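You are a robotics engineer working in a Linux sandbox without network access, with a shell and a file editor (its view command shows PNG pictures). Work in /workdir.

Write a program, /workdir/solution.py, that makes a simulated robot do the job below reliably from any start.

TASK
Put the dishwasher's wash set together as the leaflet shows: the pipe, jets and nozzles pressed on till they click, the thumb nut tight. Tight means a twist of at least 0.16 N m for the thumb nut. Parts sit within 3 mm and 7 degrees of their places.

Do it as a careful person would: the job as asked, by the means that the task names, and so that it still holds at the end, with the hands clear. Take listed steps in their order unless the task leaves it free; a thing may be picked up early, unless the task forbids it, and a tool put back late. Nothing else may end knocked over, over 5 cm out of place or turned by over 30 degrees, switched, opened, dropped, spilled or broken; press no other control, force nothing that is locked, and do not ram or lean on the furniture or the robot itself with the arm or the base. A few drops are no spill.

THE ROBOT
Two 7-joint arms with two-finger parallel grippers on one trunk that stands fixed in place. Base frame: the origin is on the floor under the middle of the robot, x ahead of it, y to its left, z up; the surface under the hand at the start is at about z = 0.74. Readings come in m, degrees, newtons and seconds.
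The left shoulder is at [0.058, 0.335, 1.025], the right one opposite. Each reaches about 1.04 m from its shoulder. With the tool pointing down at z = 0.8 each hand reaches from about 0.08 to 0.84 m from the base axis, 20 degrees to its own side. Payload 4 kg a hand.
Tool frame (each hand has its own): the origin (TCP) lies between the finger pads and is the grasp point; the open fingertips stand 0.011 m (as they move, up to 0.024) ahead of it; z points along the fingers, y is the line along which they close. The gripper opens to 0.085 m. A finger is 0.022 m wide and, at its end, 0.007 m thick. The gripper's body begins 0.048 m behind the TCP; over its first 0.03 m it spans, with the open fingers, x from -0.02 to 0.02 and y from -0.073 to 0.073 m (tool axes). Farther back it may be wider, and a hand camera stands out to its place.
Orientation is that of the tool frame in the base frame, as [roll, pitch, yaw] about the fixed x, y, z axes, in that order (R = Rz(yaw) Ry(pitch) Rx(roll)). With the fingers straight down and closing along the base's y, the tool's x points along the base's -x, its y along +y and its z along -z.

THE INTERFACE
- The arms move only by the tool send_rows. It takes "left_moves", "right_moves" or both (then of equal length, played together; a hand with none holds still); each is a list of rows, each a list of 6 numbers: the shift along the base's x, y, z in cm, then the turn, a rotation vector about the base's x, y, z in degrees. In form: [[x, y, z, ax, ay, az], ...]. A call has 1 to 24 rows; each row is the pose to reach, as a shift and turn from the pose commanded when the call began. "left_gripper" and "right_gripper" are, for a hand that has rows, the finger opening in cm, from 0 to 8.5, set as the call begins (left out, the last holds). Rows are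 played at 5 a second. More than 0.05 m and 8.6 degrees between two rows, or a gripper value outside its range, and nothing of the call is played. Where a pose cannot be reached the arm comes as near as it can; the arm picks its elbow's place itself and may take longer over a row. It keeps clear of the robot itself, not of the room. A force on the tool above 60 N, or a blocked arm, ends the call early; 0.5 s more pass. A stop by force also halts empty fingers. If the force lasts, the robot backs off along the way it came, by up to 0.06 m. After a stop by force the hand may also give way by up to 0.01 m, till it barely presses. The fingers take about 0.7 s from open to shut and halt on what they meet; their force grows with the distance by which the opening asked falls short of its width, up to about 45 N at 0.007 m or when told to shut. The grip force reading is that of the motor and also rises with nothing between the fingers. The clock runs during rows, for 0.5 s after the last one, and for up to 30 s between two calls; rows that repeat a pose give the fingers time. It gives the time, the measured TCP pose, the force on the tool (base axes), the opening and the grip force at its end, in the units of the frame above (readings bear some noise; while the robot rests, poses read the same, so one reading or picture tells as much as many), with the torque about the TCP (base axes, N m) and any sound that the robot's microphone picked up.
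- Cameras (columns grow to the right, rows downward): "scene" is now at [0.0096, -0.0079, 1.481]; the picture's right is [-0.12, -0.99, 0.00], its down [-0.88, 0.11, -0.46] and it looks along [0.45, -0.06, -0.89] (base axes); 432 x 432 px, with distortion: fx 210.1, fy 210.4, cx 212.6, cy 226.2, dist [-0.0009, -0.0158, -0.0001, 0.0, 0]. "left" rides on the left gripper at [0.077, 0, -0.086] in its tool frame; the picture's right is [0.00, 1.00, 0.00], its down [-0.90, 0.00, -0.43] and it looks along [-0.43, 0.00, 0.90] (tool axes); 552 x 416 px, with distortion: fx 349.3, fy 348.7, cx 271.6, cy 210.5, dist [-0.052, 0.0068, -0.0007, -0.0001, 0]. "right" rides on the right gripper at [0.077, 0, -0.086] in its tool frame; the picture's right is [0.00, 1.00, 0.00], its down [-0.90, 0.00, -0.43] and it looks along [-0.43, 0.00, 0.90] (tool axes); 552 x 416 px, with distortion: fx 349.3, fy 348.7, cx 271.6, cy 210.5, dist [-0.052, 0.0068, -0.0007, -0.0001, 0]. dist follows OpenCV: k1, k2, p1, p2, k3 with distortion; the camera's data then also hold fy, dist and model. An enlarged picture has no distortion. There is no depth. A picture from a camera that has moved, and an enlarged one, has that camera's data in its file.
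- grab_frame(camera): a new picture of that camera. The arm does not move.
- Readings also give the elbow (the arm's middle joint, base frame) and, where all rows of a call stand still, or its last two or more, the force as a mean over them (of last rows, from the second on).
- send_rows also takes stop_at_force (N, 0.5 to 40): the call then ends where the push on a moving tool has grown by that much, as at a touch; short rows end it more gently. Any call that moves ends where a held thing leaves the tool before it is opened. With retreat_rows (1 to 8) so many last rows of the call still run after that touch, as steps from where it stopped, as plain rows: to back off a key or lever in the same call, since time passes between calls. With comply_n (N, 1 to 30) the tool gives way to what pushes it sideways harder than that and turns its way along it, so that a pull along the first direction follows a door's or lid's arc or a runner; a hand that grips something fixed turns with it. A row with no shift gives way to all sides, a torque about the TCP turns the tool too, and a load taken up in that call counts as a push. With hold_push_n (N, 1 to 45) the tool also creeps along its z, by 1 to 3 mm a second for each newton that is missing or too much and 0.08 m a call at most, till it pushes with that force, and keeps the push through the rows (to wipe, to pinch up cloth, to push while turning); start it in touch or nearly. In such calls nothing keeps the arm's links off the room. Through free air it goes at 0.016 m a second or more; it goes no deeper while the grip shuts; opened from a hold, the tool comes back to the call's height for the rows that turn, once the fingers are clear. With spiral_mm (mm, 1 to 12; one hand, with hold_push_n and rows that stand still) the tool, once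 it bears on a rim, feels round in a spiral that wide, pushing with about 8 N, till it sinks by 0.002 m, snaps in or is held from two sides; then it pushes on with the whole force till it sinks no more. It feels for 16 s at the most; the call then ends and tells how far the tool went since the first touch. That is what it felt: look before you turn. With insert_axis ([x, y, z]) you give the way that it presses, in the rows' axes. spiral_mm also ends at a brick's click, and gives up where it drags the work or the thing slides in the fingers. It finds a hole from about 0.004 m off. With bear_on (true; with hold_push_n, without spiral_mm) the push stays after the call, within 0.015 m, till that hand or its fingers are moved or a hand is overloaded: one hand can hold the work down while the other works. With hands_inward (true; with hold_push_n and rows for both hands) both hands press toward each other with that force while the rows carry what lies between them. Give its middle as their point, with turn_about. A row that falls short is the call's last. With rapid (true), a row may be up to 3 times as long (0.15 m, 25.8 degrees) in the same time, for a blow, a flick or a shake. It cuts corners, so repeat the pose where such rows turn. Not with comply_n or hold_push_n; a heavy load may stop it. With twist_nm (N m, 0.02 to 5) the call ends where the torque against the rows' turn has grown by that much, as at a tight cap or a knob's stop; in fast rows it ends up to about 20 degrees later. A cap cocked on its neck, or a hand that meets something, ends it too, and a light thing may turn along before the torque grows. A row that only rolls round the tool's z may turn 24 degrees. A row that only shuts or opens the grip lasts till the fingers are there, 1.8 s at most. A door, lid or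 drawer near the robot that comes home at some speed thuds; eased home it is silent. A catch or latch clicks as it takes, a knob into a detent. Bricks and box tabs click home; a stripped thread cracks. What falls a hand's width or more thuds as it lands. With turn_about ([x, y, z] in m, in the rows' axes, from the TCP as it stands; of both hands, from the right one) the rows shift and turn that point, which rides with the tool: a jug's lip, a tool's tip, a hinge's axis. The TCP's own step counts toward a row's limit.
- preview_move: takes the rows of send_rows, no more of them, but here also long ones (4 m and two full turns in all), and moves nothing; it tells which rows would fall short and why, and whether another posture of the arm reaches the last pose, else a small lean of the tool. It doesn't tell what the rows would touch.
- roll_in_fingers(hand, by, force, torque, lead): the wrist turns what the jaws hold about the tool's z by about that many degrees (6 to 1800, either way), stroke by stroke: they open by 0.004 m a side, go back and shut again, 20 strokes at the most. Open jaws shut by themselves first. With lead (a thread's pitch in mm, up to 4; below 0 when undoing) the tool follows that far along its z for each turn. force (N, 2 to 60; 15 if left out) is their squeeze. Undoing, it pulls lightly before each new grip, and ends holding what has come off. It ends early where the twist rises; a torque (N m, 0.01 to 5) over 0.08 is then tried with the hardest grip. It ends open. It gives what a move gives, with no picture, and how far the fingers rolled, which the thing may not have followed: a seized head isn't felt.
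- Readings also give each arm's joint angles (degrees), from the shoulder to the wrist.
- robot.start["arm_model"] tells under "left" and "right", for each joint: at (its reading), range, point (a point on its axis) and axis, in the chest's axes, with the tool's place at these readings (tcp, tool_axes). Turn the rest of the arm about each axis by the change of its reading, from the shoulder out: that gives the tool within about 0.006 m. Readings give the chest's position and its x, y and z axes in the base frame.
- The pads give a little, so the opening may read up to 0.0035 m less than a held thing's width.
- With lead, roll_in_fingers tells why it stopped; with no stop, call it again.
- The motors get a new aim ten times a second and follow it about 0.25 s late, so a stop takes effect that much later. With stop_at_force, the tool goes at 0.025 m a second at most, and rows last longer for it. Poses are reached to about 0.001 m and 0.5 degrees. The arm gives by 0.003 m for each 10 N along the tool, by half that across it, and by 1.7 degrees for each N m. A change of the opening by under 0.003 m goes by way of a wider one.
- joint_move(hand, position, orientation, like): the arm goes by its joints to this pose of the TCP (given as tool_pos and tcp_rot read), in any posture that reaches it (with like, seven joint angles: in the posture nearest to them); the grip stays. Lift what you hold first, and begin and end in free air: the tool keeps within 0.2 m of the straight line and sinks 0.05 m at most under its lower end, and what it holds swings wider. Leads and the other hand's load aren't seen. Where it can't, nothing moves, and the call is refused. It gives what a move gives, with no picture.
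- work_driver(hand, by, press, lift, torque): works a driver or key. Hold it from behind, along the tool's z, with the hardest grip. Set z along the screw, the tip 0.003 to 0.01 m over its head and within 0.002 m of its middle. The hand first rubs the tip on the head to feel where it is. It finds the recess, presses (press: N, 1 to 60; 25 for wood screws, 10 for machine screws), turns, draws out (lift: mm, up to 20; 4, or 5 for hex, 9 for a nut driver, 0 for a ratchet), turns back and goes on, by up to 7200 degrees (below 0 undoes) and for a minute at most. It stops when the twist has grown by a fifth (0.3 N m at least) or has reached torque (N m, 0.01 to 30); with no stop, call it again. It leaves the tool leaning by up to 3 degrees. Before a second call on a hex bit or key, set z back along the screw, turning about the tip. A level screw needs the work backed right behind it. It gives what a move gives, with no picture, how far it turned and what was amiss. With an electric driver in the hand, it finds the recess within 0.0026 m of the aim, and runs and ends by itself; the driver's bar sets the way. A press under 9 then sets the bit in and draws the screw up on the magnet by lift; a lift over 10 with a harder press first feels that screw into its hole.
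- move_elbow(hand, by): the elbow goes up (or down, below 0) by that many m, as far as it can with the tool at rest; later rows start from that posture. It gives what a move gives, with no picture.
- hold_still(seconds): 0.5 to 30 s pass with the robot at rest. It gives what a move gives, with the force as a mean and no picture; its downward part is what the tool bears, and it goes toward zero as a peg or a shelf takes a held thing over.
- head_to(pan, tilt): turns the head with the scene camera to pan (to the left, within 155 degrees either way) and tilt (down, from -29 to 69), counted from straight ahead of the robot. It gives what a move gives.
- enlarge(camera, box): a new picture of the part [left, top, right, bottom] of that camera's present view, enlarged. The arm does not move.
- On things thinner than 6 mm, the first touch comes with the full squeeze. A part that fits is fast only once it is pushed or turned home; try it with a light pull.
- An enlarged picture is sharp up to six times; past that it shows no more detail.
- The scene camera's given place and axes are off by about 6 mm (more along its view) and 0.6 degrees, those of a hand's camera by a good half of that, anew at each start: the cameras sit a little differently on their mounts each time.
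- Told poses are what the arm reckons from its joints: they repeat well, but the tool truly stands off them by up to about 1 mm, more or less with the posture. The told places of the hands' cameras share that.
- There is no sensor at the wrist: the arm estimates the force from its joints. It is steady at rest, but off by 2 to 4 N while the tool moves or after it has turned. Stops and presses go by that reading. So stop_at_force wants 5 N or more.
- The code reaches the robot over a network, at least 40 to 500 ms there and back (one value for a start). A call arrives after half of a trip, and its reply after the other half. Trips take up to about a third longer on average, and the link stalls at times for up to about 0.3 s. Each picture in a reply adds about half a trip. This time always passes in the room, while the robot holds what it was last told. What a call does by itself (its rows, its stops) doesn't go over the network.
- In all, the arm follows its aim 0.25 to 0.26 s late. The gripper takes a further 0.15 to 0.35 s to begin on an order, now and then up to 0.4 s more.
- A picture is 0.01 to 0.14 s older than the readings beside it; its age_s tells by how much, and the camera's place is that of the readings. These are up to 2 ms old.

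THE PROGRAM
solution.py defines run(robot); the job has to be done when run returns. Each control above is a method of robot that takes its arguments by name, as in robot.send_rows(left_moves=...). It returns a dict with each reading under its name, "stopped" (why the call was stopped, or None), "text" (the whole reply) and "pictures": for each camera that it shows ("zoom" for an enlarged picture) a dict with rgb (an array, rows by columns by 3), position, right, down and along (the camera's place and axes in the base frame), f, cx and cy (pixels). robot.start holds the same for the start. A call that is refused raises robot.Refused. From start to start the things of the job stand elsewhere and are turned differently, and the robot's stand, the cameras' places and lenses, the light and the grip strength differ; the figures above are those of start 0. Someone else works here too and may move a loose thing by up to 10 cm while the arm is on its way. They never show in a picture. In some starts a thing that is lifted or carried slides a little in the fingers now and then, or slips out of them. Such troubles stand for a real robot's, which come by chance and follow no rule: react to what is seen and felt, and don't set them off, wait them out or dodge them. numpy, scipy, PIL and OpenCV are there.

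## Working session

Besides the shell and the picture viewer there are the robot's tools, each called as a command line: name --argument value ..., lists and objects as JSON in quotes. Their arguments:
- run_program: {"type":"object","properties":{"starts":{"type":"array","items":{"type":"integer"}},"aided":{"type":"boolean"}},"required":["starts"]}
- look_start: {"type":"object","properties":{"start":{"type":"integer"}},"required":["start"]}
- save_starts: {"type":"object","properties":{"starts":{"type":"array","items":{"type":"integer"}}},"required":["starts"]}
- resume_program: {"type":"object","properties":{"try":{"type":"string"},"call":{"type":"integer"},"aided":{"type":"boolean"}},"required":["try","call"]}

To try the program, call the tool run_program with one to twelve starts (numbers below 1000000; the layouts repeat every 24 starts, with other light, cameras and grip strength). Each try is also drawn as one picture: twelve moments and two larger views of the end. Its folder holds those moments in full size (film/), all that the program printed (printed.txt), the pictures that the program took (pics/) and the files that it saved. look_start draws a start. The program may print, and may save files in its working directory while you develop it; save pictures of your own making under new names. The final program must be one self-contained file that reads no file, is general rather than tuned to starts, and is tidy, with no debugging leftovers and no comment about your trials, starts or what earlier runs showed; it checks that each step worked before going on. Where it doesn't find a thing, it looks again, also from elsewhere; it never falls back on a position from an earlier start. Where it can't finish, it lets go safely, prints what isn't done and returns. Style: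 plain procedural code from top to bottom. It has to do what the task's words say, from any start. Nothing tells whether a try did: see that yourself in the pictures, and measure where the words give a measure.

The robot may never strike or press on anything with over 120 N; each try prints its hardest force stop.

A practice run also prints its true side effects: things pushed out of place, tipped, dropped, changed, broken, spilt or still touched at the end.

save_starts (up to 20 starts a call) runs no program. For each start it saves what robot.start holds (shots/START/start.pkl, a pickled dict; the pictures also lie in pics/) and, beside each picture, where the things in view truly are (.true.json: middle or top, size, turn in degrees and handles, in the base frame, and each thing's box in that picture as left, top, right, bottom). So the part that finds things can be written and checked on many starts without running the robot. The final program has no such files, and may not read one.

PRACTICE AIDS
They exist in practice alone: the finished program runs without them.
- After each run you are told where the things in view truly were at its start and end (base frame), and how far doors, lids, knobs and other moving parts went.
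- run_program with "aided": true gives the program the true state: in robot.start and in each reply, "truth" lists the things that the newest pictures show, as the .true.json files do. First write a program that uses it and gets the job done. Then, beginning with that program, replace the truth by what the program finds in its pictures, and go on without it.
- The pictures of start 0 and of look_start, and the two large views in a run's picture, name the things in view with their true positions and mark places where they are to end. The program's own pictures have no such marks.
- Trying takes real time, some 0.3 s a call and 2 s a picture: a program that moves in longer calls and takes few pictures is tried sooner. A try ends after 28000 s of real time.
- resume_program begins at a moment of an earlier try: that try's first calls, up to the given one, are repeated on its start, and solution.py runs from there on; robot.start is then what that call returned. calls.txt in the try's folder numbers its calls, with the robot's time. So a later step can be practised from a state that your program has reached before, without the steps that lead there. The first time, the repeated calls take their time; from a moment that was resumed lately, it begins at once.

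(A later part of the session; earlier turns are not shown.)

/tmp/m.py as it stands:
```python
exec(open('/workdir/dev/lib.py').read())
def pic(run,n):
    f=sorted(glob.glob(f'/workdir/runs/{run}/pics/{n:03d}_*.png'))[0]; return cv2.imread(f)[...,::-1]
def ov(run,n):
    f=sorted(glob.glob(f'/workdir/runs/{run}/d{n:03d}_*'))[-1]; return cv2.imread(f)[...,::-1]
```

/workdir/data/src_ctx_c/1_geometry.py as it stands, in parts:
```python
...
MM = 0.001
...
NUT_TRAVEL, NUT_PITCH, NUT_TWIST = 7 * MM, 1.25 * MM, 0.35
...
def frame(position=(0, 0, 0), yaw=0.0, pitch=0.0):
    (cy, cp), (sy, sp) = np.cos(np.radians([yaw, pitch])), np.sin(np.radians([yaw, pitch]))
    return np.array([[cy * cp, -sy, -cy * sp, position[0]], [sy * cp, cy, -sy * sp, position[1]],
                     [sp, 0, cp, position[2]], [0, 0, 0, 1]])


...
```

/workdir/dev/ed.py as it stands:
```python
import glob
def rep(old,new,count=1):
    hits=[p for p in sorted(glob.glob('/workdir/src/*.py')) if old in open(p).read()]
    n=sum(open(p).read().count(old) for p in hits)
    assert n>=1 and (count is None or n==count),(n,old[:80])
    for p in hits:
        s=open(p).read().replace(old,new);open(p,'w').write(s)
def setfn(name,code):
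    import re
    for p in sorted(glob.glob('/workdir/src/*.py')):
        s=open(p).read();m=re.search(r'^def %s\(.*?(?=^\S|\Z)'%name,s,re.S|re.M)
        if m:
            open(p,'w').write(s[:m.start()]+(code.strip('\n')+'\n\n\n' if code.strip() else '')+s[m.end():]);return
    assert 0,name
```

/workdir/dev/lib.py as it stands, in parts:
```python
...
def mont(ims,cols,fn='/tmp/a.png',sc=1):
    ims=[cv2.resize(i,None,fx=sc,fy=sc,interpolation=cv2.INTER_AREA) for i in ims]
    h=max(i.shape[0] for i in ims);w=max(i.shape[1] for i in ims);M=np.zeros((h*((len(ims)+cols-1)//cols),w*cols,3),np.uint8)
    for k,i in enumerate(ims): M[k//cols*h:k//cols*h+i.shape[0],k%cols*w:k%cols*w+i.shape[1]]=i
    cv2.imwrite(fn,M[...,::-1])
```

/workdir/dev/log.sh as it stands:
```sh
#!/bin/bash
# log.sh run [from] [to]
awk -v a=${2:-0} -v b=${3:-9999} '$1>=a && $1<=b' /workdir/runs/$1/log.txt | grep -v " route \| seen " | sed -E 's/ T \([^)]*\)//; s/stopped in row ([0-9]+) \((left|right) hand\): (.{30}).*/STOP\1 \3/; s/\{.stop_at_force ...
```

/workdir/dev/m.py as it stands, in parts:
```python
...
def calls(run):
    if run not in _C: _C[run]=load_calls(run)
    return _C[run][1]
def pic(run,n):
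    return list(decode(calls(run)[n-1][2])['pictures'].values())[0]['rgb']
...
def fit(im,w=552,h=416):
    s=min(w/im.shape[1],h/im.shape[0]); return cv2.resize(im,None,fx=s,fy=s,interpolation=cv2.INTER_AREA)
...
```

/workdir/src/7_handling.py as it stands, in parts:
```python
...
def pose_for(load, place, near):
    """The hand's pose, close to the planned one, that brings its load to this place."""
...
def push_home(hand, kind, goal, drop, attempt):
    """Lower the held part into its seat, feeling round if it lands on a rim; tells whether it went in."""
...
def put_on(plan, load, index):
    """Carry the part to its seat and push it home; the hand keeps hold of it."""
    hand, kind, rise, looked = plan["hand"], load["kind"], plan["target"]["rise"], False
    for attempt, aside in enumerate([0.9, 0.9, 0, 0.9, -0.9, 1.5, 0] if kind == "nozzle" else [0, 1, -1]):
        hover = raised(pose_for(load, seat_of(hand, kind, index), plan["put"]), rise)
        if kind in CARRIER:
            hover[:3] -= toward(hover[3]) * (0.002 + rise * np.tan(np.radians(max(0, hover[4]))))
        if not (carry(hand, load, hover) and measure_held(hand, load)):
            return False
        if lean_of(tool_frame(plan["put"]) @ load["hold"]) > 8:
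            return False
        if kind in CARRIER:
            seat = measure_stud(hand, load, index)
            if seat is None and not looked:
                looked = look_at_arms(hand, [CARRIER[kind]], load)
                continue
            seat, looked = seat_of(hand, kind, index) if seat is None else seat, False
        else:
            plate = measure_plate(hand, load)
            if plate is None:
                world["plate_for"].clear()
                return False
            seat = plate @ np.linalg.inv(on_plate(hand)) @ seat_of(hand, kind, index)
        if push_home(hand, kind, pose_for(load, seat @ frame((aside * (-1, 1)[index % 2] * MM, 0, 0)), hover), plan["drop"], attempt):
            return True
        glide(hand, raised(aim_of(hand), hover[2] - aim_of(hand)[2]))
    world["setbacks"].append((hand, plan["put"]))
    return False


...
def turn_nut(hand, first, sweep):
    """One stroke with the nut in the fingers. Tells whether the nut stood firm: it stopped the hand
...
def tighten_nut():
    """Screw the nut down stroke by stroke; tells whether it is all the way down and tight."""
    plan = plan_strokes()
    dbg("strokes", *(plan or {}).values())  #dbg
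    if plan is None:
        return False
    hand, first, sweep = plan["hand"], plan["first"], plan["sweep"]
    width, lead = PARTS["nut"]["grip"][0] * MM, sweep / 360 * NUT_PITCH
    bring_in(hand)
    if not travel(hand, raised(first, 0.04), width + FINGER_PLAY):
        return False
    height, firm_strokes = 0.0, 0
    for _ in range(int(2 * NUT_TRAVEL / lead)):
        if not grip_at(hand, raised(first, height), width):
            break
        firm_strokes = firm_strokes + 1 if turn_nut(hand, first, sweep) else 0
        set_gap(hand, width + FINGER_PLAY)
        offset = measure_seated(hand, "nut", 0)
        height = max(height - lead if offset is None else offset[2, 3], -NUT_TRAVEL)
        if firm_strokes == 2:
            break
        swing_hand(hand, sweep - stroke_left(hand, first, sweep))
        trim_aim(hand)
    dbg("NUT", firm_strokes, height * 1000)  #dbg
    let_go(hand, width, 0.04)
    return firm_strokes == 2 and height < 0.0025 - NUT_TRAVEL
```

```bash
cd /workdir; sed -n 268,300p src/3_finding.py; cat dev/lib.py dev/build.py dev/x_stress.py; dev/log.sh 037_start101 | sed -n '/tighten/,$p' | head -150
```

```text
    colour = cv2.blur(view["colour"], (11, 11))
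    for rest in rests:
        likely = spots[sample(colour, project(view, spots[:, None] + middle_of(kind, rest)))[:, 0] > 0.3]
        places.append(nudge(likely, 0 * likely) @ rest if len(likely) else np.zeros((0, 4, 4)))
    places = np.vstack(places)
    if not len(places):
        return 0.0, None
    scores = likeness(view, kind, places, 1.5, False)
    return scores.max(), middle_of(kind, places[scores.argmax()])


def guess_pose(views, kind, middles):
    """The place, with its middle near one of these points, at which the part best explains all views."""
    chance, rests = np.random.default_rng(0), resting_places(kind)
    centring = frame(middle_of(kind, frame()))
    leans = np.round([lean_of(rest) for rest in rests])
    weights = 1 / np.sqrt((leans[:, None] == leans).sum(1))
    families = chance.choice(len(rests), 30000, p=weights / weights.sum())
    places = rests[families]
    places[:, :3, 3] = chance.choice(middles, len(places))
    for size in (1, 0.7, 0.5, 0.3, 0.2, 0.12):
        noise = size * chance.normal(size=(2, len(places), 3))
        places = places @ nudge(0.002 * noise[0], (4 if kind in ARMS else 8) * noise[1])
        blurs = [1 + 0.001 * size * pixels_per_metre(view, middles[0]) for view in views]
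        scores = sum(likeness(view, kind, places @ np.linalg.inv(centring), blur) for view, blur in zip(views, blurs))
        ranked = np.argsort(-scores)
        best = places[ranked[0]] @ np.linalg.inv(centring)
        keep = np.repeat(np.concatenate([ranked[leans[families[ranked]] == lean][:25] for lean in set(leans)]), 50)
        places, families = places[keep], families[keep]
        if kind not in ARMS:
            places[::3] = places[::3] @ frame(pitch=180)
    return best

# exec this to get the program's functions offline
import glob,pickle,os,shutil,sys,json
for _f in sorted(glob.glob('/workdir/src/[1-9]_*.py')): exec(compile(open(_f).read(),_f,'exec'))
np.set_printoptions(precision=4,suppress=True,linewidth=200)
def outdir(d='/tmp/o'):
    shutil.rmtree(d,ignore_errors=True);os.makedirs(d);DBG.update(out=d,log=False,n=0,k=0)
def load_calls(run):
    f=open(f'/workdir/runs/{run}/calls.pkl','rb');start=pickle.load(f);C=[]
    while True:
        try: c=pickle.load(f)
        except Exception: break
        C.append(c)
    return start,C
def decode(r):
    return dict(r,pictures={k:dict(p,rgb=cv2.imdecode(np.frombuffer(p['rgb'],np.uint8),1)) if isinstance(p['rgb'],bytes) else p for k,p in r.get('pictures',{}).items()})
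class EndOfLog(BaseException): pass
class Replay:
    class Refused(Exception): pass
    def __init__(s,start,C): s.start=start;s.C=C;s.i=0
    def __getattr__(s,name):
        def f(**kw):
            if s.i>=len(s.C) or s.C[s.i][0]!=name: raise EndOfLog(f'call {s.i+1}: {name}')
            s.i+=1;return decode(s.C[s.i-1][2])
        return f
def mont(ims,cols,fn='/tmp/a.png',sc=1):
    ims=[cv2.resize(i,None,fx=sc,fy=sc,interpolation=cv2.INTER_AREA) for i in ims]
    h=max(i.shape[0] for i in ims);w=max(i.shape[1] for i in ims);M=np.zeros((h*((len(ims)+cols-1)//cols),w*cols,3),np.uint8)
    for k,i in enumerate(ims): M[k//cols*h:k//cols*h+i.shape[0],k%cols*w:k%cols*w+i.shape[1]]=i
    cv2.imwrite(fn,M[...,::-1])
# build.py final | dev [extra.py ...] [state=runs/x/stateNNN.pkl]
import glob,sys,base64
mode=sys.argv[1]
s=''.join(open(p).read() for p in sorted(glob.glob('/workdir/src/[1-8]_*.py')))
if mode=='final':
    s='\n'.join(l for l in s.split('\n') if not l.rstrip().endswith('#dbg')).rstrip()+'\n';assert 'dbg' not in s.lower()
else:
    s+='\n'+open('/workdir/src/9_debug.py').read()
    for a in sys.argv[2:]:
        if a.startswith('state='): 
            import pickle,zlib,os
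            pics=pickle.load(open(os.path.dirname(a[6:])+'/calls.pkl','rb'))['pictures']
            s+='\nSTATE=%r\n'%base64.b64encode(zlib.compress(pickle.dumps((pickle.load(open(a[6:],'rb')),{k:dict(p,rgb=p['rgb']*0) for k,p in pics.items()}))))
        else: s+='\n'+open(a).read()
compile(s,'solution.py','exec');open('/workdir/solution.py','w').write(s);print(len(s.split('\n')),'lines')
_travel, _mount, _run = travel, mount, run
ST = dict(armed=False)
def travel(hand, goal, gap=None, load=None):
    if load and ST["armed"]:
        ST["armed"] = False
        poses = find_route(hand, goal, load["width"], load)[3::3]
        k = int(np.clip(len(poses) * ST["rng"].uniform(.15, 1.15), 1, len(poses) - 1))
        for part in np.array_split(poses[:k], 1 + (k - 1) // 22): send(hand, part)
        if holds(hand, load["width"]):
            send(hand, [poses[k], poses[min(k + 1, len(poses) - 1)]], load["width"] + 0.008)
            if load["kind"] in ("pipe", "basket", *ARMS): glide(hand, raised(aim_of(hand), 0.03))
            set_gap(hand, 0)
        ST["n"] = DBG["n"]
        return False
    return _travel(hand, goal, gap, load)
def mount(kind, index):
    ST["armed"] = armed = ST["rng"].random() < SHARE.get(kind, .25)
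    ok = _mount(kind, index)
    if armed: print(kind, index, "dropped at", ST.get("n"), end="; ")
    return ok
def run(robot):
    ST["rng"] = np.random.default_rng(round(robot.start["pictures"]["scene"]["f"] * 10) + SEED)
    _run(robot)
SEED = 0
SHARE = {"jet": .2, "nozzle": .25, "nut": .6, "spacer": .4, "wash arm": .2, "rinse arm": .25, "basket": .15}
260 488 ===== tighten
260 488 strokes 1.67 right [435.3 -102.7 970.0 y165 t0] 180
263 499    >  f12 [435.3 -102.4 969.2 y165 t0] F (0.3 -2.1 0) gap 41.2
264 500 gripped (0.0477 0.288 -0.586) 28.7 (0.8 -1.6 -1.1)
265 506    >  {'twist_nm': 0.35} [435.0 -102.2 968.8 y-15 t0] F (2.4 -0.9 -0.5) gap 28.7
267 507 seated nut <0.1 0.5 -0.1 y0.0 t0.0> 0.909
269 514    >  f12 [435.8 -102.1 969.6 y165 t0] F (1.6 0.8 -1) gap 41.2
270 515 gripped (0.548 0.388 -0.172) 28.7 (2 1.1 -0.1)
271 520    >  {'twist_nm': 0.35} [434.9 -102.1 969.2 y-15 t0] F (1.8 -1.3 2.3) gap 28.7
273 522 seated nut <0.2 0.4 -0.6 y0.0 t0.0> 0.909
275 528    >  f12 [435.5 -101.8 969.2 y165 t-0] F (-0.7 -0.4 -1.3) gap 41.2
276 530 gripped (0.148 0.388 -0.219) 28.7 (-0.5 -0.6 0.2)
277 535    >  {'twist_nm': 0.35} [435.1 -102.4 968.6 y-15 t0] F (3.1 -0.7 1.7) gap 28.7
279 536 seated nut <-0.0 0.3 -1.4 y0.0 t0.0> 0.917
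281 543    >  f12 [435.1 -102.2 968.0 y165 t0] F (0.9 0.3 -0.1) gap 41.2
282 544 gripped (-0.252 0.588 0.466) 28.7 (0.5 -0.8 1.4)
283 550    >  {'twist_nm': 0.35} [435.7 -102.4 968.5 y-15 t0] F (0.7 -0.4 1.5) gap 28.7
285 551 seated nut <-0.0 0.5 -2.0 y0.0 t0.0> 0.939
287 557    >  f12 [435.4 -102.6 967.4 y165 t-0] F (-0.9 -1.1 0.9) gap 41.2
288 559 gripped (0.148 0.288 -0.467) 28.7 (-1.1 -0.1 2.4)
289 564    >  {'twist_nm': 0.35} [435.1 -102.4 966.9 y-14 t0] F (1.1 -1.3 -0.8) gap 28.7
291 565 seated nut <0.0 0.4 -2.6 y0.0 t0.0> 0.924
293 572    >  f12 [435.3 -102.3 967.5 y165 t0] F (0.1 -0.7 -0.6) gap 41.2
294 573 gripped (0.0477 0.388 0.331) 28.7 (0 -1.2 0.3)
295 579    >  {'twist_nm': 0.35} [435.3 -102.3 967.0 y-15 t0] F (2.5 0.3 0.6) gap 28.7
297 580 seated nut <0.1 0.3 -3.1 y0.0 t0.0> 0.947
299 586    >  f12 [435.3 -102.1 966.9 y165 t-0] F (1.4 0.6 0.9) gap 41.2
300 588 gripped (0.0477 0.388 -0.0144) 28.7 (1.2 -0.9 0.1)
301 593    >  {'twist_nm': 0.35} [435.4 -102.1 966.2 y-15 t0] F (0.2 1.8 4.9) gap 28.7
303 594 seated nut <0.2 0.3 -3.8 y0.0 t0.0> 0.939
305 601    >  f12 [434.9 -102.0 966.0 y165 t0] F (0.5 0 0.4) gap 41.2
306 602 gripped (-0.252 0.488 -0.0731) 28.7 (-2.1 -0.9 0.6)
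307 607    >  {'twist_nm': 0.35} [435.8 -102.4 965.4 y-15 t0] F (5.9 0.7 1.4) gap 28.7
309 609 seated nut <0.1 0.3 -4.5 y0.0 t0.0> 0.932
311 615    >  f12 [435.0 -101.7 965.1 y165 t0] F (1 0.8 -0.4) gap 41.2
312 616 gripped (-0.152 0.588 -0.335) 28.7 (0.8 2.5 -1.9)
313 622    >  {'twist_nm': 0.35} [435.3 -102.3 964.7 y-15 t0] F (2.1 -3.3 2.3) gap 28.7
315 623 seated nut <0.1 0.2 -5.1 y0.0 t0.0> 0.917
317 630    >  f12 [435.4 -102.5 964.1 y165 t0] F (0.5 -0.1 0.1) gap 41.2
318 631 gripped (0.248 0.288 -0.644) 28.7 (-0.1 0 0.4)
319 636    >  {'twist_nm': 0.35} [435.4 -102.2 963.6 y-15 t0] F (1.6 -0.4 -2.1) gap 28.7
321 638 seated nut <0.1 0.2 -5.8 y0.0 t0.0> 0.955
323 644    >  f12 [434.8 -103.0 963.6 y165 t0] F (0.7 0.4 0.8) gap 41.2
324 646 gripped (-0.352 0.488 -0.435) 28.7 (2.4 2 -0.1)
325 651    >  {'twist_nm': 0.35} [435.8 -102.7 963.0 y-15 t-0] F (1.1 -3.4 -0.2) gap 28.7
327 652 seated nut <-0.1 0.2 -6.3 y0.0 t0.0> 0.909
329 659    >  f12 [435.6 -102.6 963.1 y165 t0] F (-0.3 -0.3 -0.6) gap 41.2
330 660 gripped (0.348 0.288 -0.496) 28.7 (1.4 3 -0.3)
331 665    >  {'twist_nm': 0.35} [435.7 -102.6 962.7 y-15 t0] F (2.1 -2.2 -1.6) gap 28.4
333 666 seated nut <-0.0 0.2 -7.0 y0.0 t0.0> 0.924
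335 673    >  f12 [435.4 -102.4 962.6 y165 t-0] F (0.3 0.3 -0.4) gap 41.5
336 674 gripped (0.148 0.388 -0.305) 28.4 (0.3 -0.2 0.4)
337 676    >  {'twist_nm': 0.35} [435.1 -102.2 962.6 y140 t0] F (-0.6 0.6 -3.2) gap 26.7 STOP4 the torque grew by the amount 
338 677    >  {'twist_nm': 0.35} [435.0 -102.1 962.6 y140 t0] F (0.2 0.5 2) gap 26.7 STOP3 the torque grew by the amount 
339 678    >  {'twist_nm': 0.35} [435.0 -102.0 962.6 y140 t0] F (1.3 -0.3 -2.2) gap 26.7 STOP3 the torque grew by the amount 
341 679 seated nut <0.4 -0.5 -7.0 y0.0 t0.0> 0.947
343 682    >  f12 [434.9 -102.3 962.6 y165 t-0] F (-0.3 0 -0.1) gap 41.2
344 683 gripped (-0.252 0.588 -0.231) 28.7 (0.1 0.3 -0.9)
345 689    >  {'twist_nm': 0.35} [435.4 -102.6 961.3 y-15 t0] F (1.3 -0.7 0) gap 28.7
347 691 seated nut <-0.1 0.4 -7.0 y0.0 t0.0> 0.939
349 698    >  f12 [435.5 -102.4 962.8 y165 t-0] F (-0.1 -1.3 0.2) gap 41.2
350 699 gripped (0.0477 0.188 0.493) 28.7 (-0.5 0 2.6)
351 701    >  {'twist_nm': 0.35} [435.0 -102.3 963.1 y137 t0] F (-0.5 2.4 -1.7) gap 27.5 STOP6 the torque grew by the amount 
352 703    >  {'twist_nm': 0.35} [434.9 -102.2 963.1 y135 t0] F (1.2 0 0.7) gap 28.1 STOP4 the torque grew by the amount 
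353 705    >  {'twist_nm': 0.35} [434.9 -102.1 963.0 y127 t0] F (0.7 -2.1 1.2) gap 28.7
355 706 seated nut <0.1 -0.2 -6.8 y0.0 t0.0> 0.924
357 709    >  f12 [435.1 -102.6 962.7 y165 t0] F (-0.2 0 -0.1) gap 40.9
358 711 gripped (-0.0523 0.488 0.443) 28.7 (0.3 1.5 2.1)
359 717    >  {'twist_nm': 0.35} [435.3 -102.4 961.8 y-14 t0] F (2 -2.3 -2.3) gap 28.7
361 718 seated nut <0.0 0.3 -7.0 y0.0 t0.0> 0.932
363 725    >  f12 [435.2 -102.6 963.0 y166 t0] F (-1.3 -0.1 -1) gap 41.2
364 726 gripped (0.0477 0.388 0.185) 28.7 (-0.7 -0.5 -0.2)
365 733    >  {'twist_nm': 0.35} [435.4 -102.3 961.1 y-14 t0] F (5.6 -2.6 -0.7) gap 28.7
367 734 seated nut <0.1 0.4 -6.8 y0.0 t0.0> 0.932
369 741    >  f12 [435.1 -103.0 963.2 y165 t0] F (-0.2 -0.9 0.8) gap 41.2
370 742 gripped (0.0477 0.388 0.0739) 28.7 (-0.6 0.2 -0.3)
371 749    >  {'twist_nm': 0.35} [435.4 -102.4 961.3 y-15 t-0] F (-0.3 -1.7 -0.4) gap 28.7
373 750 seated nut <0.1 0.2 -6.8 y0.0 t0.0> 0.947
375 757    >  f12 [435.5 -102.7 962.9 y165 t0] F (-1 0.1 -0.4) gap 41.2
376 758 gripped (0.448 0.388 -0.0884) 28.7 (-1.7 1.1 0.6)
377 760    >  {'twist_nm': 0.35} [435.0 -102.1 963.1 y137 t0] F (1.1 -1.2 -3) gap 27.5 STOP6 the torque grew by the amount 
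378 762    >  {'twist_nm': 0.35} [434.9 -101.8 963.0 y129 t0] F (0.9 0.5 0.7) gap 28.4
380 764 seated nut <0.2 -0.5 -7.0 y0.0 t0.0> 0.917
382 766    >  f12 [434.9 -102.5 963.2 y165 t0] F (0.3 -0.2 -0.6) gap 41.5
383 768 gripped (-0.152 0.588 0.0992) 28.7 (-0.7 -0.5 -0.2)
384 774    >  {'twist_nm': 0.35} [435.1 -102.2 961.2 y-15 t0] F (4 -0.6 -0.6) gap 28.7
386 775 seated nut <0.1 0.4 -6.8 y0.0 t0.0> 0.939
388 782    >  f12 [435.0 -102.8 962.8 y165 t-0] F (0.4 1.7 0.5) gap 41.2
389 783 gripped (-0.0523 0.388 -0.0422) 28.7 (0.3 1.3 0.9)
390 790    >  {'twist_nm': 0.35} [435.2 -102.4 962.0 y-15 t0] F (3.6 1 -2) gap 28.7
392 791 seated nut <0.1 0.4 -6.9 y0.0 t0.0> 0.939
394 797    >  f12 [435.6 -102.6 963.0 y165 t-0] F (0 0.1 -2.2) gap 41.2
395 799 gripped (0.448 0.388 -0.0115) 28.7 (-0.1 0.4 -1)
396 801    >  {'twist_nm': 0.35} [435.3 -102.1 963.1 y138 t-0] F (2.3 -0.4 0.7) gap 27.3 STOP6 the torque grew by the amount 
397 804    >  {'twist_nm': 0.35} [434.8 -101.5 963.3 y130 t-0] F (-0.3 -0.1 -1.3) gap 28.4
399 805 seated nut <0.4 -0.6 -6.9 y0.0 t0.0> 0.955
400 807 NUT 1 -6.88
402 808 strokes 1.67 right [435.3 -102.7 970.0 y165 t0] 180
404 815    >  f12 [435.1 -102.6 969.4 y165 t-0] F (-0.4 1.8 -0.8) gap 40.9
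405 816 gripped (0.0477 0.288 0.814) 28.7 (-1.5 2.7 1.8)
406 818    >  {'twist_nm': 0.35} [435.0 -102.1 970.3 y138 t-0] F (1.3 -0.7 -1.6) gap 27.5 STOP6 the torque grew by the amount 
407 820    >  {'twist_nm': 0.35} [434.8 -101.4 970.2 y135 t0] F (-1 0.4 2.1) gap 28.1 STOP4 the torque grew by the amount 
408 821    >  {'twist_nm': 0.35} [434.7 -101.4 970.2 y134 t0] F (1.5 0.3 -1.3) gap 28.1 STOP3 the torque grew by the amount 
410 822 seated nut <0.5 -0.4 -7.0 y0.0 t0.0> 0.977
412 825    >  f12 [435.5 -103.2 963.2 y165 t0] F (-1 1.2 0.8) gap 41.2
413 826 gripped (0.248 0.488 0.313) 28.7 (0 3.1 -1.4)
414 833    >  {'twist_nm': 0.35} [434.6 -102.1 961.5 y-14 t0] F (2.5 1.4 0.6) gap 28.7
416 835 seated nut <0.1 0.5 -6.7 y0.0 t0.0> 0.917
418 841    >  f12 [435.3 -102.6 962.9 y165 t0] F (0.3 -0.7 -0.7) gap 41.2
419 843 gripped (0.148 0.388 -0.239) 28.7 (0.7 0.4 -0.9)
420 849    >  {'twist_nm': 0.35} [435.1 -102.2 962.1 y-15 t-0] F (1.2 -0.4 -1.5) gap 28.7
422 851 seated nut <0.2 0.3 -7.1 y0.0 t0.0> 0.947
424 857    >  f12 [435.4 -103.5 963.1 y165 t0] F (-0.4 -1.2 0.6) gap 41.2
425 859 gripped (0.348 0.188 0.414) 28.7 (-1.4 2.4 -0.5)
426 861    >  {'twist_nm': 0.35} [435.8 -102.8 963.2 y139 t0] F (2.7 0.7 -1.7) gap 27.3 STOP5 the torque grew by the amount 
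427 862    >  {'twist_nm': 0.35} [435.9 -102.8 963.2 y137 t0] F (-1.6 0.9 0) gap 27.5 STOP3 the torque grew by the amount 
428 864    >  {'twist_nm': 0.35} [435.7 -102.7 963.1 y130 t0] F (2 -2.6 2.2) gap 28.4
430 865 seated nut <0.3 -0.4 -6.9 y0.0 t0.0> 0.939
432 868    >  f12 [434.8 -102.5 963.2 y165 t-0] F (1.7 -1.7 0) gap 41.5
433 870 gripped (-0.352 0.588 0.277) 28.7 (1.4 -1 1)
434 872    >  {'twist_nm': 0.35} [434.9 -101.7 963.1 y136 t0] F (-2.1 2 -2.2) gap 27.5 STOP6 the torque grew by the amount 
435 874    >  {'twist_nm': 0.35} [434.9 -101.6 963.0 y129 t0] F (0.9 -0.7 0.8) gap 28.4
437 876 seated nut <0.4 -0.4 -7.1 y0.0 t0.0> 0.924
437 876 NUT 2 -7
439 878 ===== straighten
441 880 swing rinse arm 282 <0.4 -0.6 0.0 y0.4 t0.0> 0.855
441 880 swing wash arm 285 <0.7 0.2 -0.4 y-0.1 t0.0> 0.881
441 880 STRAIGHTEN -0.374 0.943
443 885    >  f12 [545.6 -123.8 956.1 y110 t0] F (-0.1 1.8 0.1) gap 26.4
444 886 gripped (0.25 -0.657 -0.0599) 13.9 (1 0.8 0.6)
445 887    >  f12 [546.2 -121.6 956.1 y110 t0] F (-0.6 -0.9 0.1) gap 13.9
449 891 swing rinse arm 282 <0.4 -0.4 0.2 y1.1 t0.0> 0.855
449 891 swing wash arm 276 <0.3 0.2 -0.3 y0.0 t0.0> 0.877
449 891 STRAIGHTEN -0.374 -0.151
450 895 ===== end
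```

```bash
cd /workdir; grep twist_nm runs/037_start101/log.txt | sed -E 's/stopped in row ([0-9]+).*/STOP\1/; s/\{.twist_nm.: 0.35\}//' | cut -c1-150; python - <<'E'
exec(open('/workdir/dev/m.py').read())
mont([fit(pic('037_start101',n)) for n in (333,341,347,355)],2)
E
```

```text
265 506    >   [435.0 -102.2 968.8 y-15 t0] F (2.4 -0.9 -0.5) T (0.51 0.51 -0.19) gap 28.7
271 520    >   [434.9 -102.1 969.2 y-15 t0] F (1.8 -1.3 2.3) T (0.21 0.36 -0.14) gap 28.7
277 535    >   [435.1 -102.4 968.6 y-15 t0] F (3.1 -0.7 1.7) T (0.38 0.5 -0.08) gap 28.7
283 550    >   [435.7 -102.4 968.5 y-15 t0] F (0.7 -0.4 1.5) T (0.14 0.17 -0.25) gap 28.7
289 564    >   [435.1 -102.4 966.9 y-14 t0] F (1.1 -1.3 -0.8) T (0.4 0.04 -0.13) gap 28.7
295 579    >   [435.3 -102.3 967.0 y-15 t0] F (2.5 0.3 0.6) T (0.27 0.42 -0.16) gap 28.7
301 593    >   [435.4 -102.1 966.2 y-15 t0] F (0.2 1.8 4.9) T (0.12 0.16 -0.04) gap 28.7
307 607    >   [435.8 -102.4 965.4 y-15 t0] F (5.9 0.7 1.4) T (0.01 0.51 -0.21) gap 28.7
313 622    >   [435.3 -102.3 964.7 y-15 t0] F (2.1 -3.3 2.3) T (0.76 0.35 -0.17) gap 28.7
319 636    >   [435.4 -102.2 963.6 y-15 t0] F (1.6 -0.4 -2.1) T (0.32 0.26 -0.21) gap 28.7
325 651    >   [435.8 -102.7 963.0 y-15 t-0] F (1.1 -3.4 -0.2) T (0.6 0.08 -0.13) gap 28.7
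331 665    >   [435.7 -102.6 962.7 y-15 t0] F (2.1 -2.2 -1.6) T (0.56 0.48 -0.38) gap 28.4
337 676    >   [435.1 -102.2 962.6 y140 t0] F (-0.6 0.6 -3.2) T (-0.05 -0.06 0.14) gap 26.7 STOP4
338 677    >   [435.0 -102.1 962.6 y140 t0] F (0.2 0.5 2) T (0.02 -0.09 -0.09) gap 26.7 STOP3
339 678    >   [435.0 -102.0 962.6 y140 t0] F (1.3 -0.3 -2.2) T (-0.01 0.16 0.02) gap 26.7 STOP3
345 689    >   [435.4 -102.6 961.3 y-15 t0] F (1.3 -0.7 0) T (0.44 0.09 -0.09) gap 28.7
351 701    >   [435.0 -102.3 963.1 y137 t0] F (-0.5 2.4 -1.7) T (-0.2 -0.17 0) gap 27.5 STOP6
352 703    >   [434.9 -102.2 963.1 y135 t0] F (1.2 0 0.7) T (-0.04 0.14 0.13) gap 28.1 STOP4
353 705    >   [434.9 -102.1 963.0 y127 t0] F (0.7 -2.1 1.2) T (0.44 0.17 -0.01) gap 28.7
359 717    >   [435.3 -102.4 961.8 y-14 t0] F (2 -2.3 -2.3) T (0.62 0.34 -0.11) gap 28.7
365 733    >   [435.4 -102.3 961.1 y-14 t0] F (5.6 -2.6 -0.7) T (0.55 0.93 0) gap 28.7
371 749    >   [435.4 -102.4 961.3 y-15 t-0] F (-0.3 -1.7 -0.4) T (0.62 0.25 0.01) gap 28.7
377 760    >   [435.0 -102.1 963.1 y137 t0] F (1.1 -1.2 -3) T (0.26 0.01 -0.01) gap 27.5 STOP6
378 762    >   [434.9 -101.8 963.0 y129 t0] F (0.9 0.5 0.7) T (-0.05 0.26 0.27) gap 28.4
384 774    >   [435.1 -102.2 961.2 y-15 t0] F (4 -0.6 -0.6) T (0.26 0.45 -0.12) gap 28.7
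390 790    >   [435.2 -102.4 962.0 y-15 t0] F (3.6 1 -2) T (0.07 0.52 -0.13) gap 28.7
396 801    >   [435.3 -102.1 963.1 y138 t-0] F (2.3 -0.4 0.7) T (0.18 0.11 0.06) gap 27.3 STOP6
397 804    >   [434.8 -101.5 963.3 y130 t-0] F (-0.3 -0.1 -1.3) T (0.06 -0.03 0.25) gap 28.4
406 818    >   [435.0 -102.1 970.3 y138 t-0] F (1.3 -0.7 -1.6) T (0.22 0.07 -0.05) gap 27.5 STOP6
407 820    >   [434.8 -101.4 970.2 y135 t0] F (-1 0.4 2.1) T (0.05 -0.1 0.1) gap 28.1 STOP4
408 821    >   [434.7 -101.4 970.2 y134 t0] F (1.5 0.3 -1.3) T (0.01 0.21 -0.01) gap 28.1 STOP3
414 833    >   [434.6 -102.1 961.5 y-14 t0] F (2.5 1.4 0.6) T (0.5 0.44 -0.07) gap 28.7
420 849    >   [435.1 -102.2 962.1 y-15 t-0] F (1.2 -0.4 -1.5) T (0.73 0.48 -0.01) gap 28.7
426 861    >   [435.8 -102.8 963.2 y139 t0] F (2.7 0.7 -1.7) T (0.01 0.43 0.05) gap 27.3 STOP5
427 862    >   [435.9 -102.8 963.2 y137 t0] F (-1.6 0.9 0) T (-0.07 -0.19 0.11) gap 27.5 STOP3
428 864    >   [435.7 -102.7 963.1 y130 t0] F (2 -2.6 2.2) T (0.31 0.17 0.2) gap 28.4
434 872    >   [434.9 -101.7 963.1 y136 t0] F (-2.1 2 -2.2) T (-0.18 -0.16 0.06) gap 27.5 STOP6
435 874    >   [434.9 -101.6 963.0 y129 t0] F (0.9 -0.7 0.8) T (0.19 0.13 0.27) gap 28.4
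```

View /tmp/a.png

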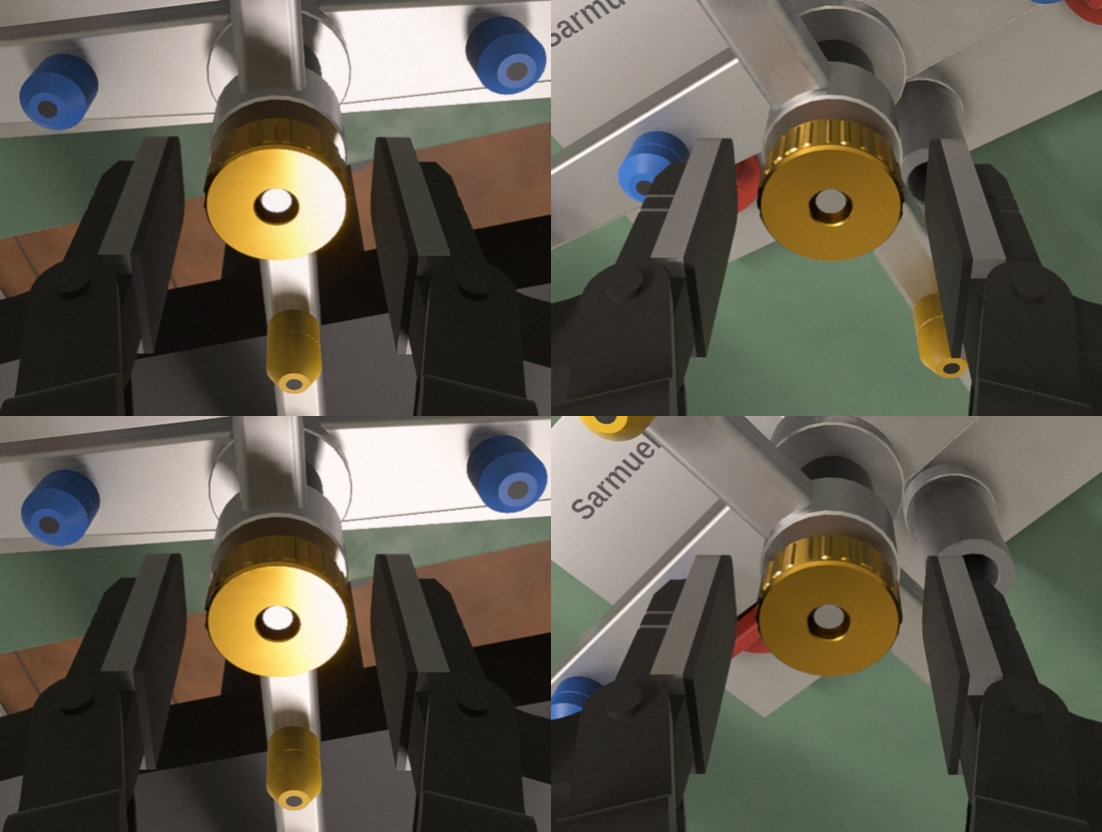

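```bash
cd /workdir; cp -r src data/src_ctx_d; python - <<'E'
exec(open('dev/ed.py').read())
rep('''        firm_strokes = firm_strokes + 1 if turn_nut(hand, first, sweep) else 0
''','''        firm = turn_nut(hand, first, sweep)
''')
rep('''        if firm_strokes == 2:
            break
''','''        firm_strokes = firm_strokes + firm if firm or height < 0.001 - NUT_TRAVEL else 0
        if firm_strokes == 2:
            break
''')
rep('''    for attempt, aside in enumerate([0.9, 0.9, 0, 0.9, -0.9, 1.5, 0] if kind == "nozzle" else [0, 1, -1]):
''','''    give = 0.9 if kind == "nozzle" else 0  # The rinse arm tips under the push, which moves its stud outward.
    for attempt, outward in enumerate(give + np.array([0, 0, -0.9, 0.6, 0, -1.8, 0.9])):
''')
rep('''        if push_home(hand, kind, pose_for(load, seat @ frame((aside * (-1, 1)[index % 2] * MM, 0, 0)), hover), plan["drop"], attempt):
''','''        goal = pose_for(load, seat @ frame(((-1, 1)[index % 2] * outward * MM, 0, 0)), hover)
        if push_home(hand, kind, goal, plan["drop"], attempt):
''')
E
cat dev/drops.py | head -30; grep -h "DROPPED.* arm" runs/*/log.txt | wc -l; grep "DROPPED.* arm" runs/*/log.txt; grep "measured \(jet\|nozzle\)" runs/02[5-9]*/log.txt runs/03*/log.txt | awk '{print $NF, $4, $1}' | sort -n | head -20
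```

```text
exec(open('/workdir/dev/m.py').read())
def load_drop(f):
    d=pickle.load(open(f,'rb'));run=f.split('/')[-2]
    start=pickle.load(open(f'/workdir/runs/{run}/calls.pkl','rb'))
    world.clear();world.update(d['world'],robot=Replay(start,[]),reading=start)
    d['views']=[dict(v,rgb=cv2.imdecode(np.frombuffer(v['rgb'],np.uint8),1)) for v in d['views']]
    return d
DROPS=sorted(glob.glob('/workdir/runs/*/drop*.pkl'))
14
runs/022_start48/log.txt:174 431 DROPPED wash arm [520.4 -90.6 1070.6 y99 t0]
runs/022_start49/log.txt:98 190 DROPPED wash arm [400.4 602.8 1041.4 y-1 t0]
runs/022_start49/log.txt:314 672 DROPPED rinse arm [412.5 192.9 1065.7 y-167 t0]
runs/022_start50/log.txt:134 278 DROPPED wash arm [494.4 273.9 1041.9 y-1 t0]
runs/022_start50/log.txt:231 448 DROPPED rinse arm [519.6 -127.4 1031.8 y2 t0]
runs/022_start53/log.txt:129 298 DROPPED wash arm [464.2 -46.7 1036.9 y-77 t0]
runs/022_start53/log.txt:145 341 DROPPED wash arm [474.3 -34.5 867.0 y-102 t28]
runs/022_start53/log.txt:248 555 DROPPED rinse arm [478.1 -259.9 1030.3 y-9 t-0]
runs/022_start54/log.txt:144 303 DROPPED wash arm [690.6 13.3 1044.9 y-43 t20]
runs/022_start57/log.txt:239 517 DROPPED rinse arm [562.3 301.0 839.4 y-0 t0]
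runs/022_start58/log.txt:352 908 DROPPED rinse arm [479.5 -521.8 1066.2 y-48 t0]
runs/025_start76/log.txt:187 408 DROPPED rinse arm [669.4 -176.4 957.8 y-15 t11]
runs/037_start103/log.txt:93 207 DROPPED wash arm [620.2 235.9 842.0 y9 t0]
runs/037_start103/log.txt:197 410 DROPPED rinse arm [702.2 -319.0 837.0 y-70 t-0]
0.406 jet runs/025_start77/log.txt:181
0.427 nozzle runs/028_start79/log.txt:287
0.438 nozzle runs/037_start106/log.txt:251
0.51 jet runs/025_start80/log.txt:196
0.552 jet runs/025_start77/log.txt:203
0.604 jet runs/025_start80/log.txt:133
0.604 nozzle runs/037_start106/log.txt:272
0.646 nozzle runs/036_start79/log.txt:260
0.656 nozzle runs/025_start76/log.txt:288
0.75 nozzle runs/034_start79/log.txt:436
0.75 nozzle runs/037_start106/log.txt:260
0.76 nozzle runs/034_start79/log.txt:459
0.958 jet runs/025_start82/log.txt:273
0.958 jet runs/028_start99/log.txt:103
0.979 jet runs/028_start97/log.txt:113
0.99 jet runs/025_start72/log.txt:103
0.99 jet runs/025_start74/log.txt:105
0.99 jet runs/025_start75/log.txt:110
0.99 jet runs/025_start76/log.txt:130
0.99 jet runs/025_start76/log.txt:149
```

```bash
cd /workdir; dev/log.sh 037_start103 186 240; python - <<'E'
exec(open('/workdir/dev/m.py').read())
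run='037_start103'
ns=[n for n in range(190,225) if calls(run)[n-1][0] in('grab_frame','enlarge')];print(ns)
mont([fit(pic(run,n)) for n in ns[:6]],3)
E
```

```text
186 388    >  f9 [459.7 -18.5 925.7 y-60 t10] F (0.9 1.2 1.4) gap 24.1
186 388 pushed (0.488 0.99 -0.702) drop 0 None
189 391 seated spacer <-0.5 -0.3 -0.2 y0.0 t0.0> 0.877
189 391 ===== ('rinse arm', 0)
189 391 plan right seat 1.08 0.032 [699.2 -319.2 766.5 y-70 t0] [460.8 -19.8 942.1 y-0 t0] 0 
193 400 measured rinse arm <702.1 -319.0 740.0 y109.6 t0.0> 0.89
194 404    >  f12 [702.1 -319.1 766.0 y-70 t-0] F (-0.1 -0.9 0.9) gap 44.4
195 406 gripped (0.0804 -0.174 -0.0107) 31.8 (-0.4 -0.5 0.7)
197 410    >  {} [702.2 -319.0 837.0 y-70 t-0] F (-0.3 0.6 0.4) gap 0 STOP1 the held thing left the tool; 
197 410 DROPPED rinse arm [702.2 -319.0 837.0 y-70 t-0]
198 413    > hold_still {'seconds': 2} [702.1 -319.0 837.0 y-70 t-0] F (-0.4 0.9 -0.5) gap 0
198 413 SEARCH rinse arm (0.702 -0.319 0.81)
200 419 plan right seat 1 0.032 [675.2 -323.4 766.5 y-68 t0] [460.8 -19.8 942.1 y-0 t0] 0 
203 424 measured rinse arm <676.2 -326.1 740.0 y111.6 t0.0> 0.297
210 439 INSPECTED rinse arm <675.8 -325.9 746.8 y-69.0 t2.9> 0.58
210 439 SEARCH rinse arm (0.675 -0.323 0.74)
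212 448 plan right seat 1 0.032 [675.2 -323.4 766.5 y-68 t0] [460.8 -19.8 942.1 y-0 t0] 0 
215 454 measured rinse arm <678.1 -330.0 740.0 y111.6 t0.0> 0.407
222 469 INSPECTED rinse arm <675.2 -323.8 747.4 y111.1 t3.2> 0.575
222 469 SEARCH rinse arm (0.675 -0.323 0.74)
224 479 plan right seat 1.01 0.032 [675.2 -323.4 766.5 y-68 t0] [460.8 -19.8 942.1 y-0 t0] 0 
227 485 measured rinse arm <678.2 -329.7 740.0 y111.5 t0.0> 0.341
234 501 INSPECTED rinse arm <675.6 -325.2 746.8 y111.1 t2.9> 0.541
234 501 SEARCH rinse arm (0.675 -0.323 0.74)
236 510 plan right seat 1.01 0.032 [675.2 -323.4 766.5 y-68 t0] [460.8 -19.8 942.1 y-0 t0] 0 
239 516 measured rinse arm <678.5 -330.4 740.0 y111.5 t0.0> 0.352
[192, 193, 200, 202, 203, 206, 207, 209, 210, 212, 214, 215, 218, 219, 221, 222, 224]
```

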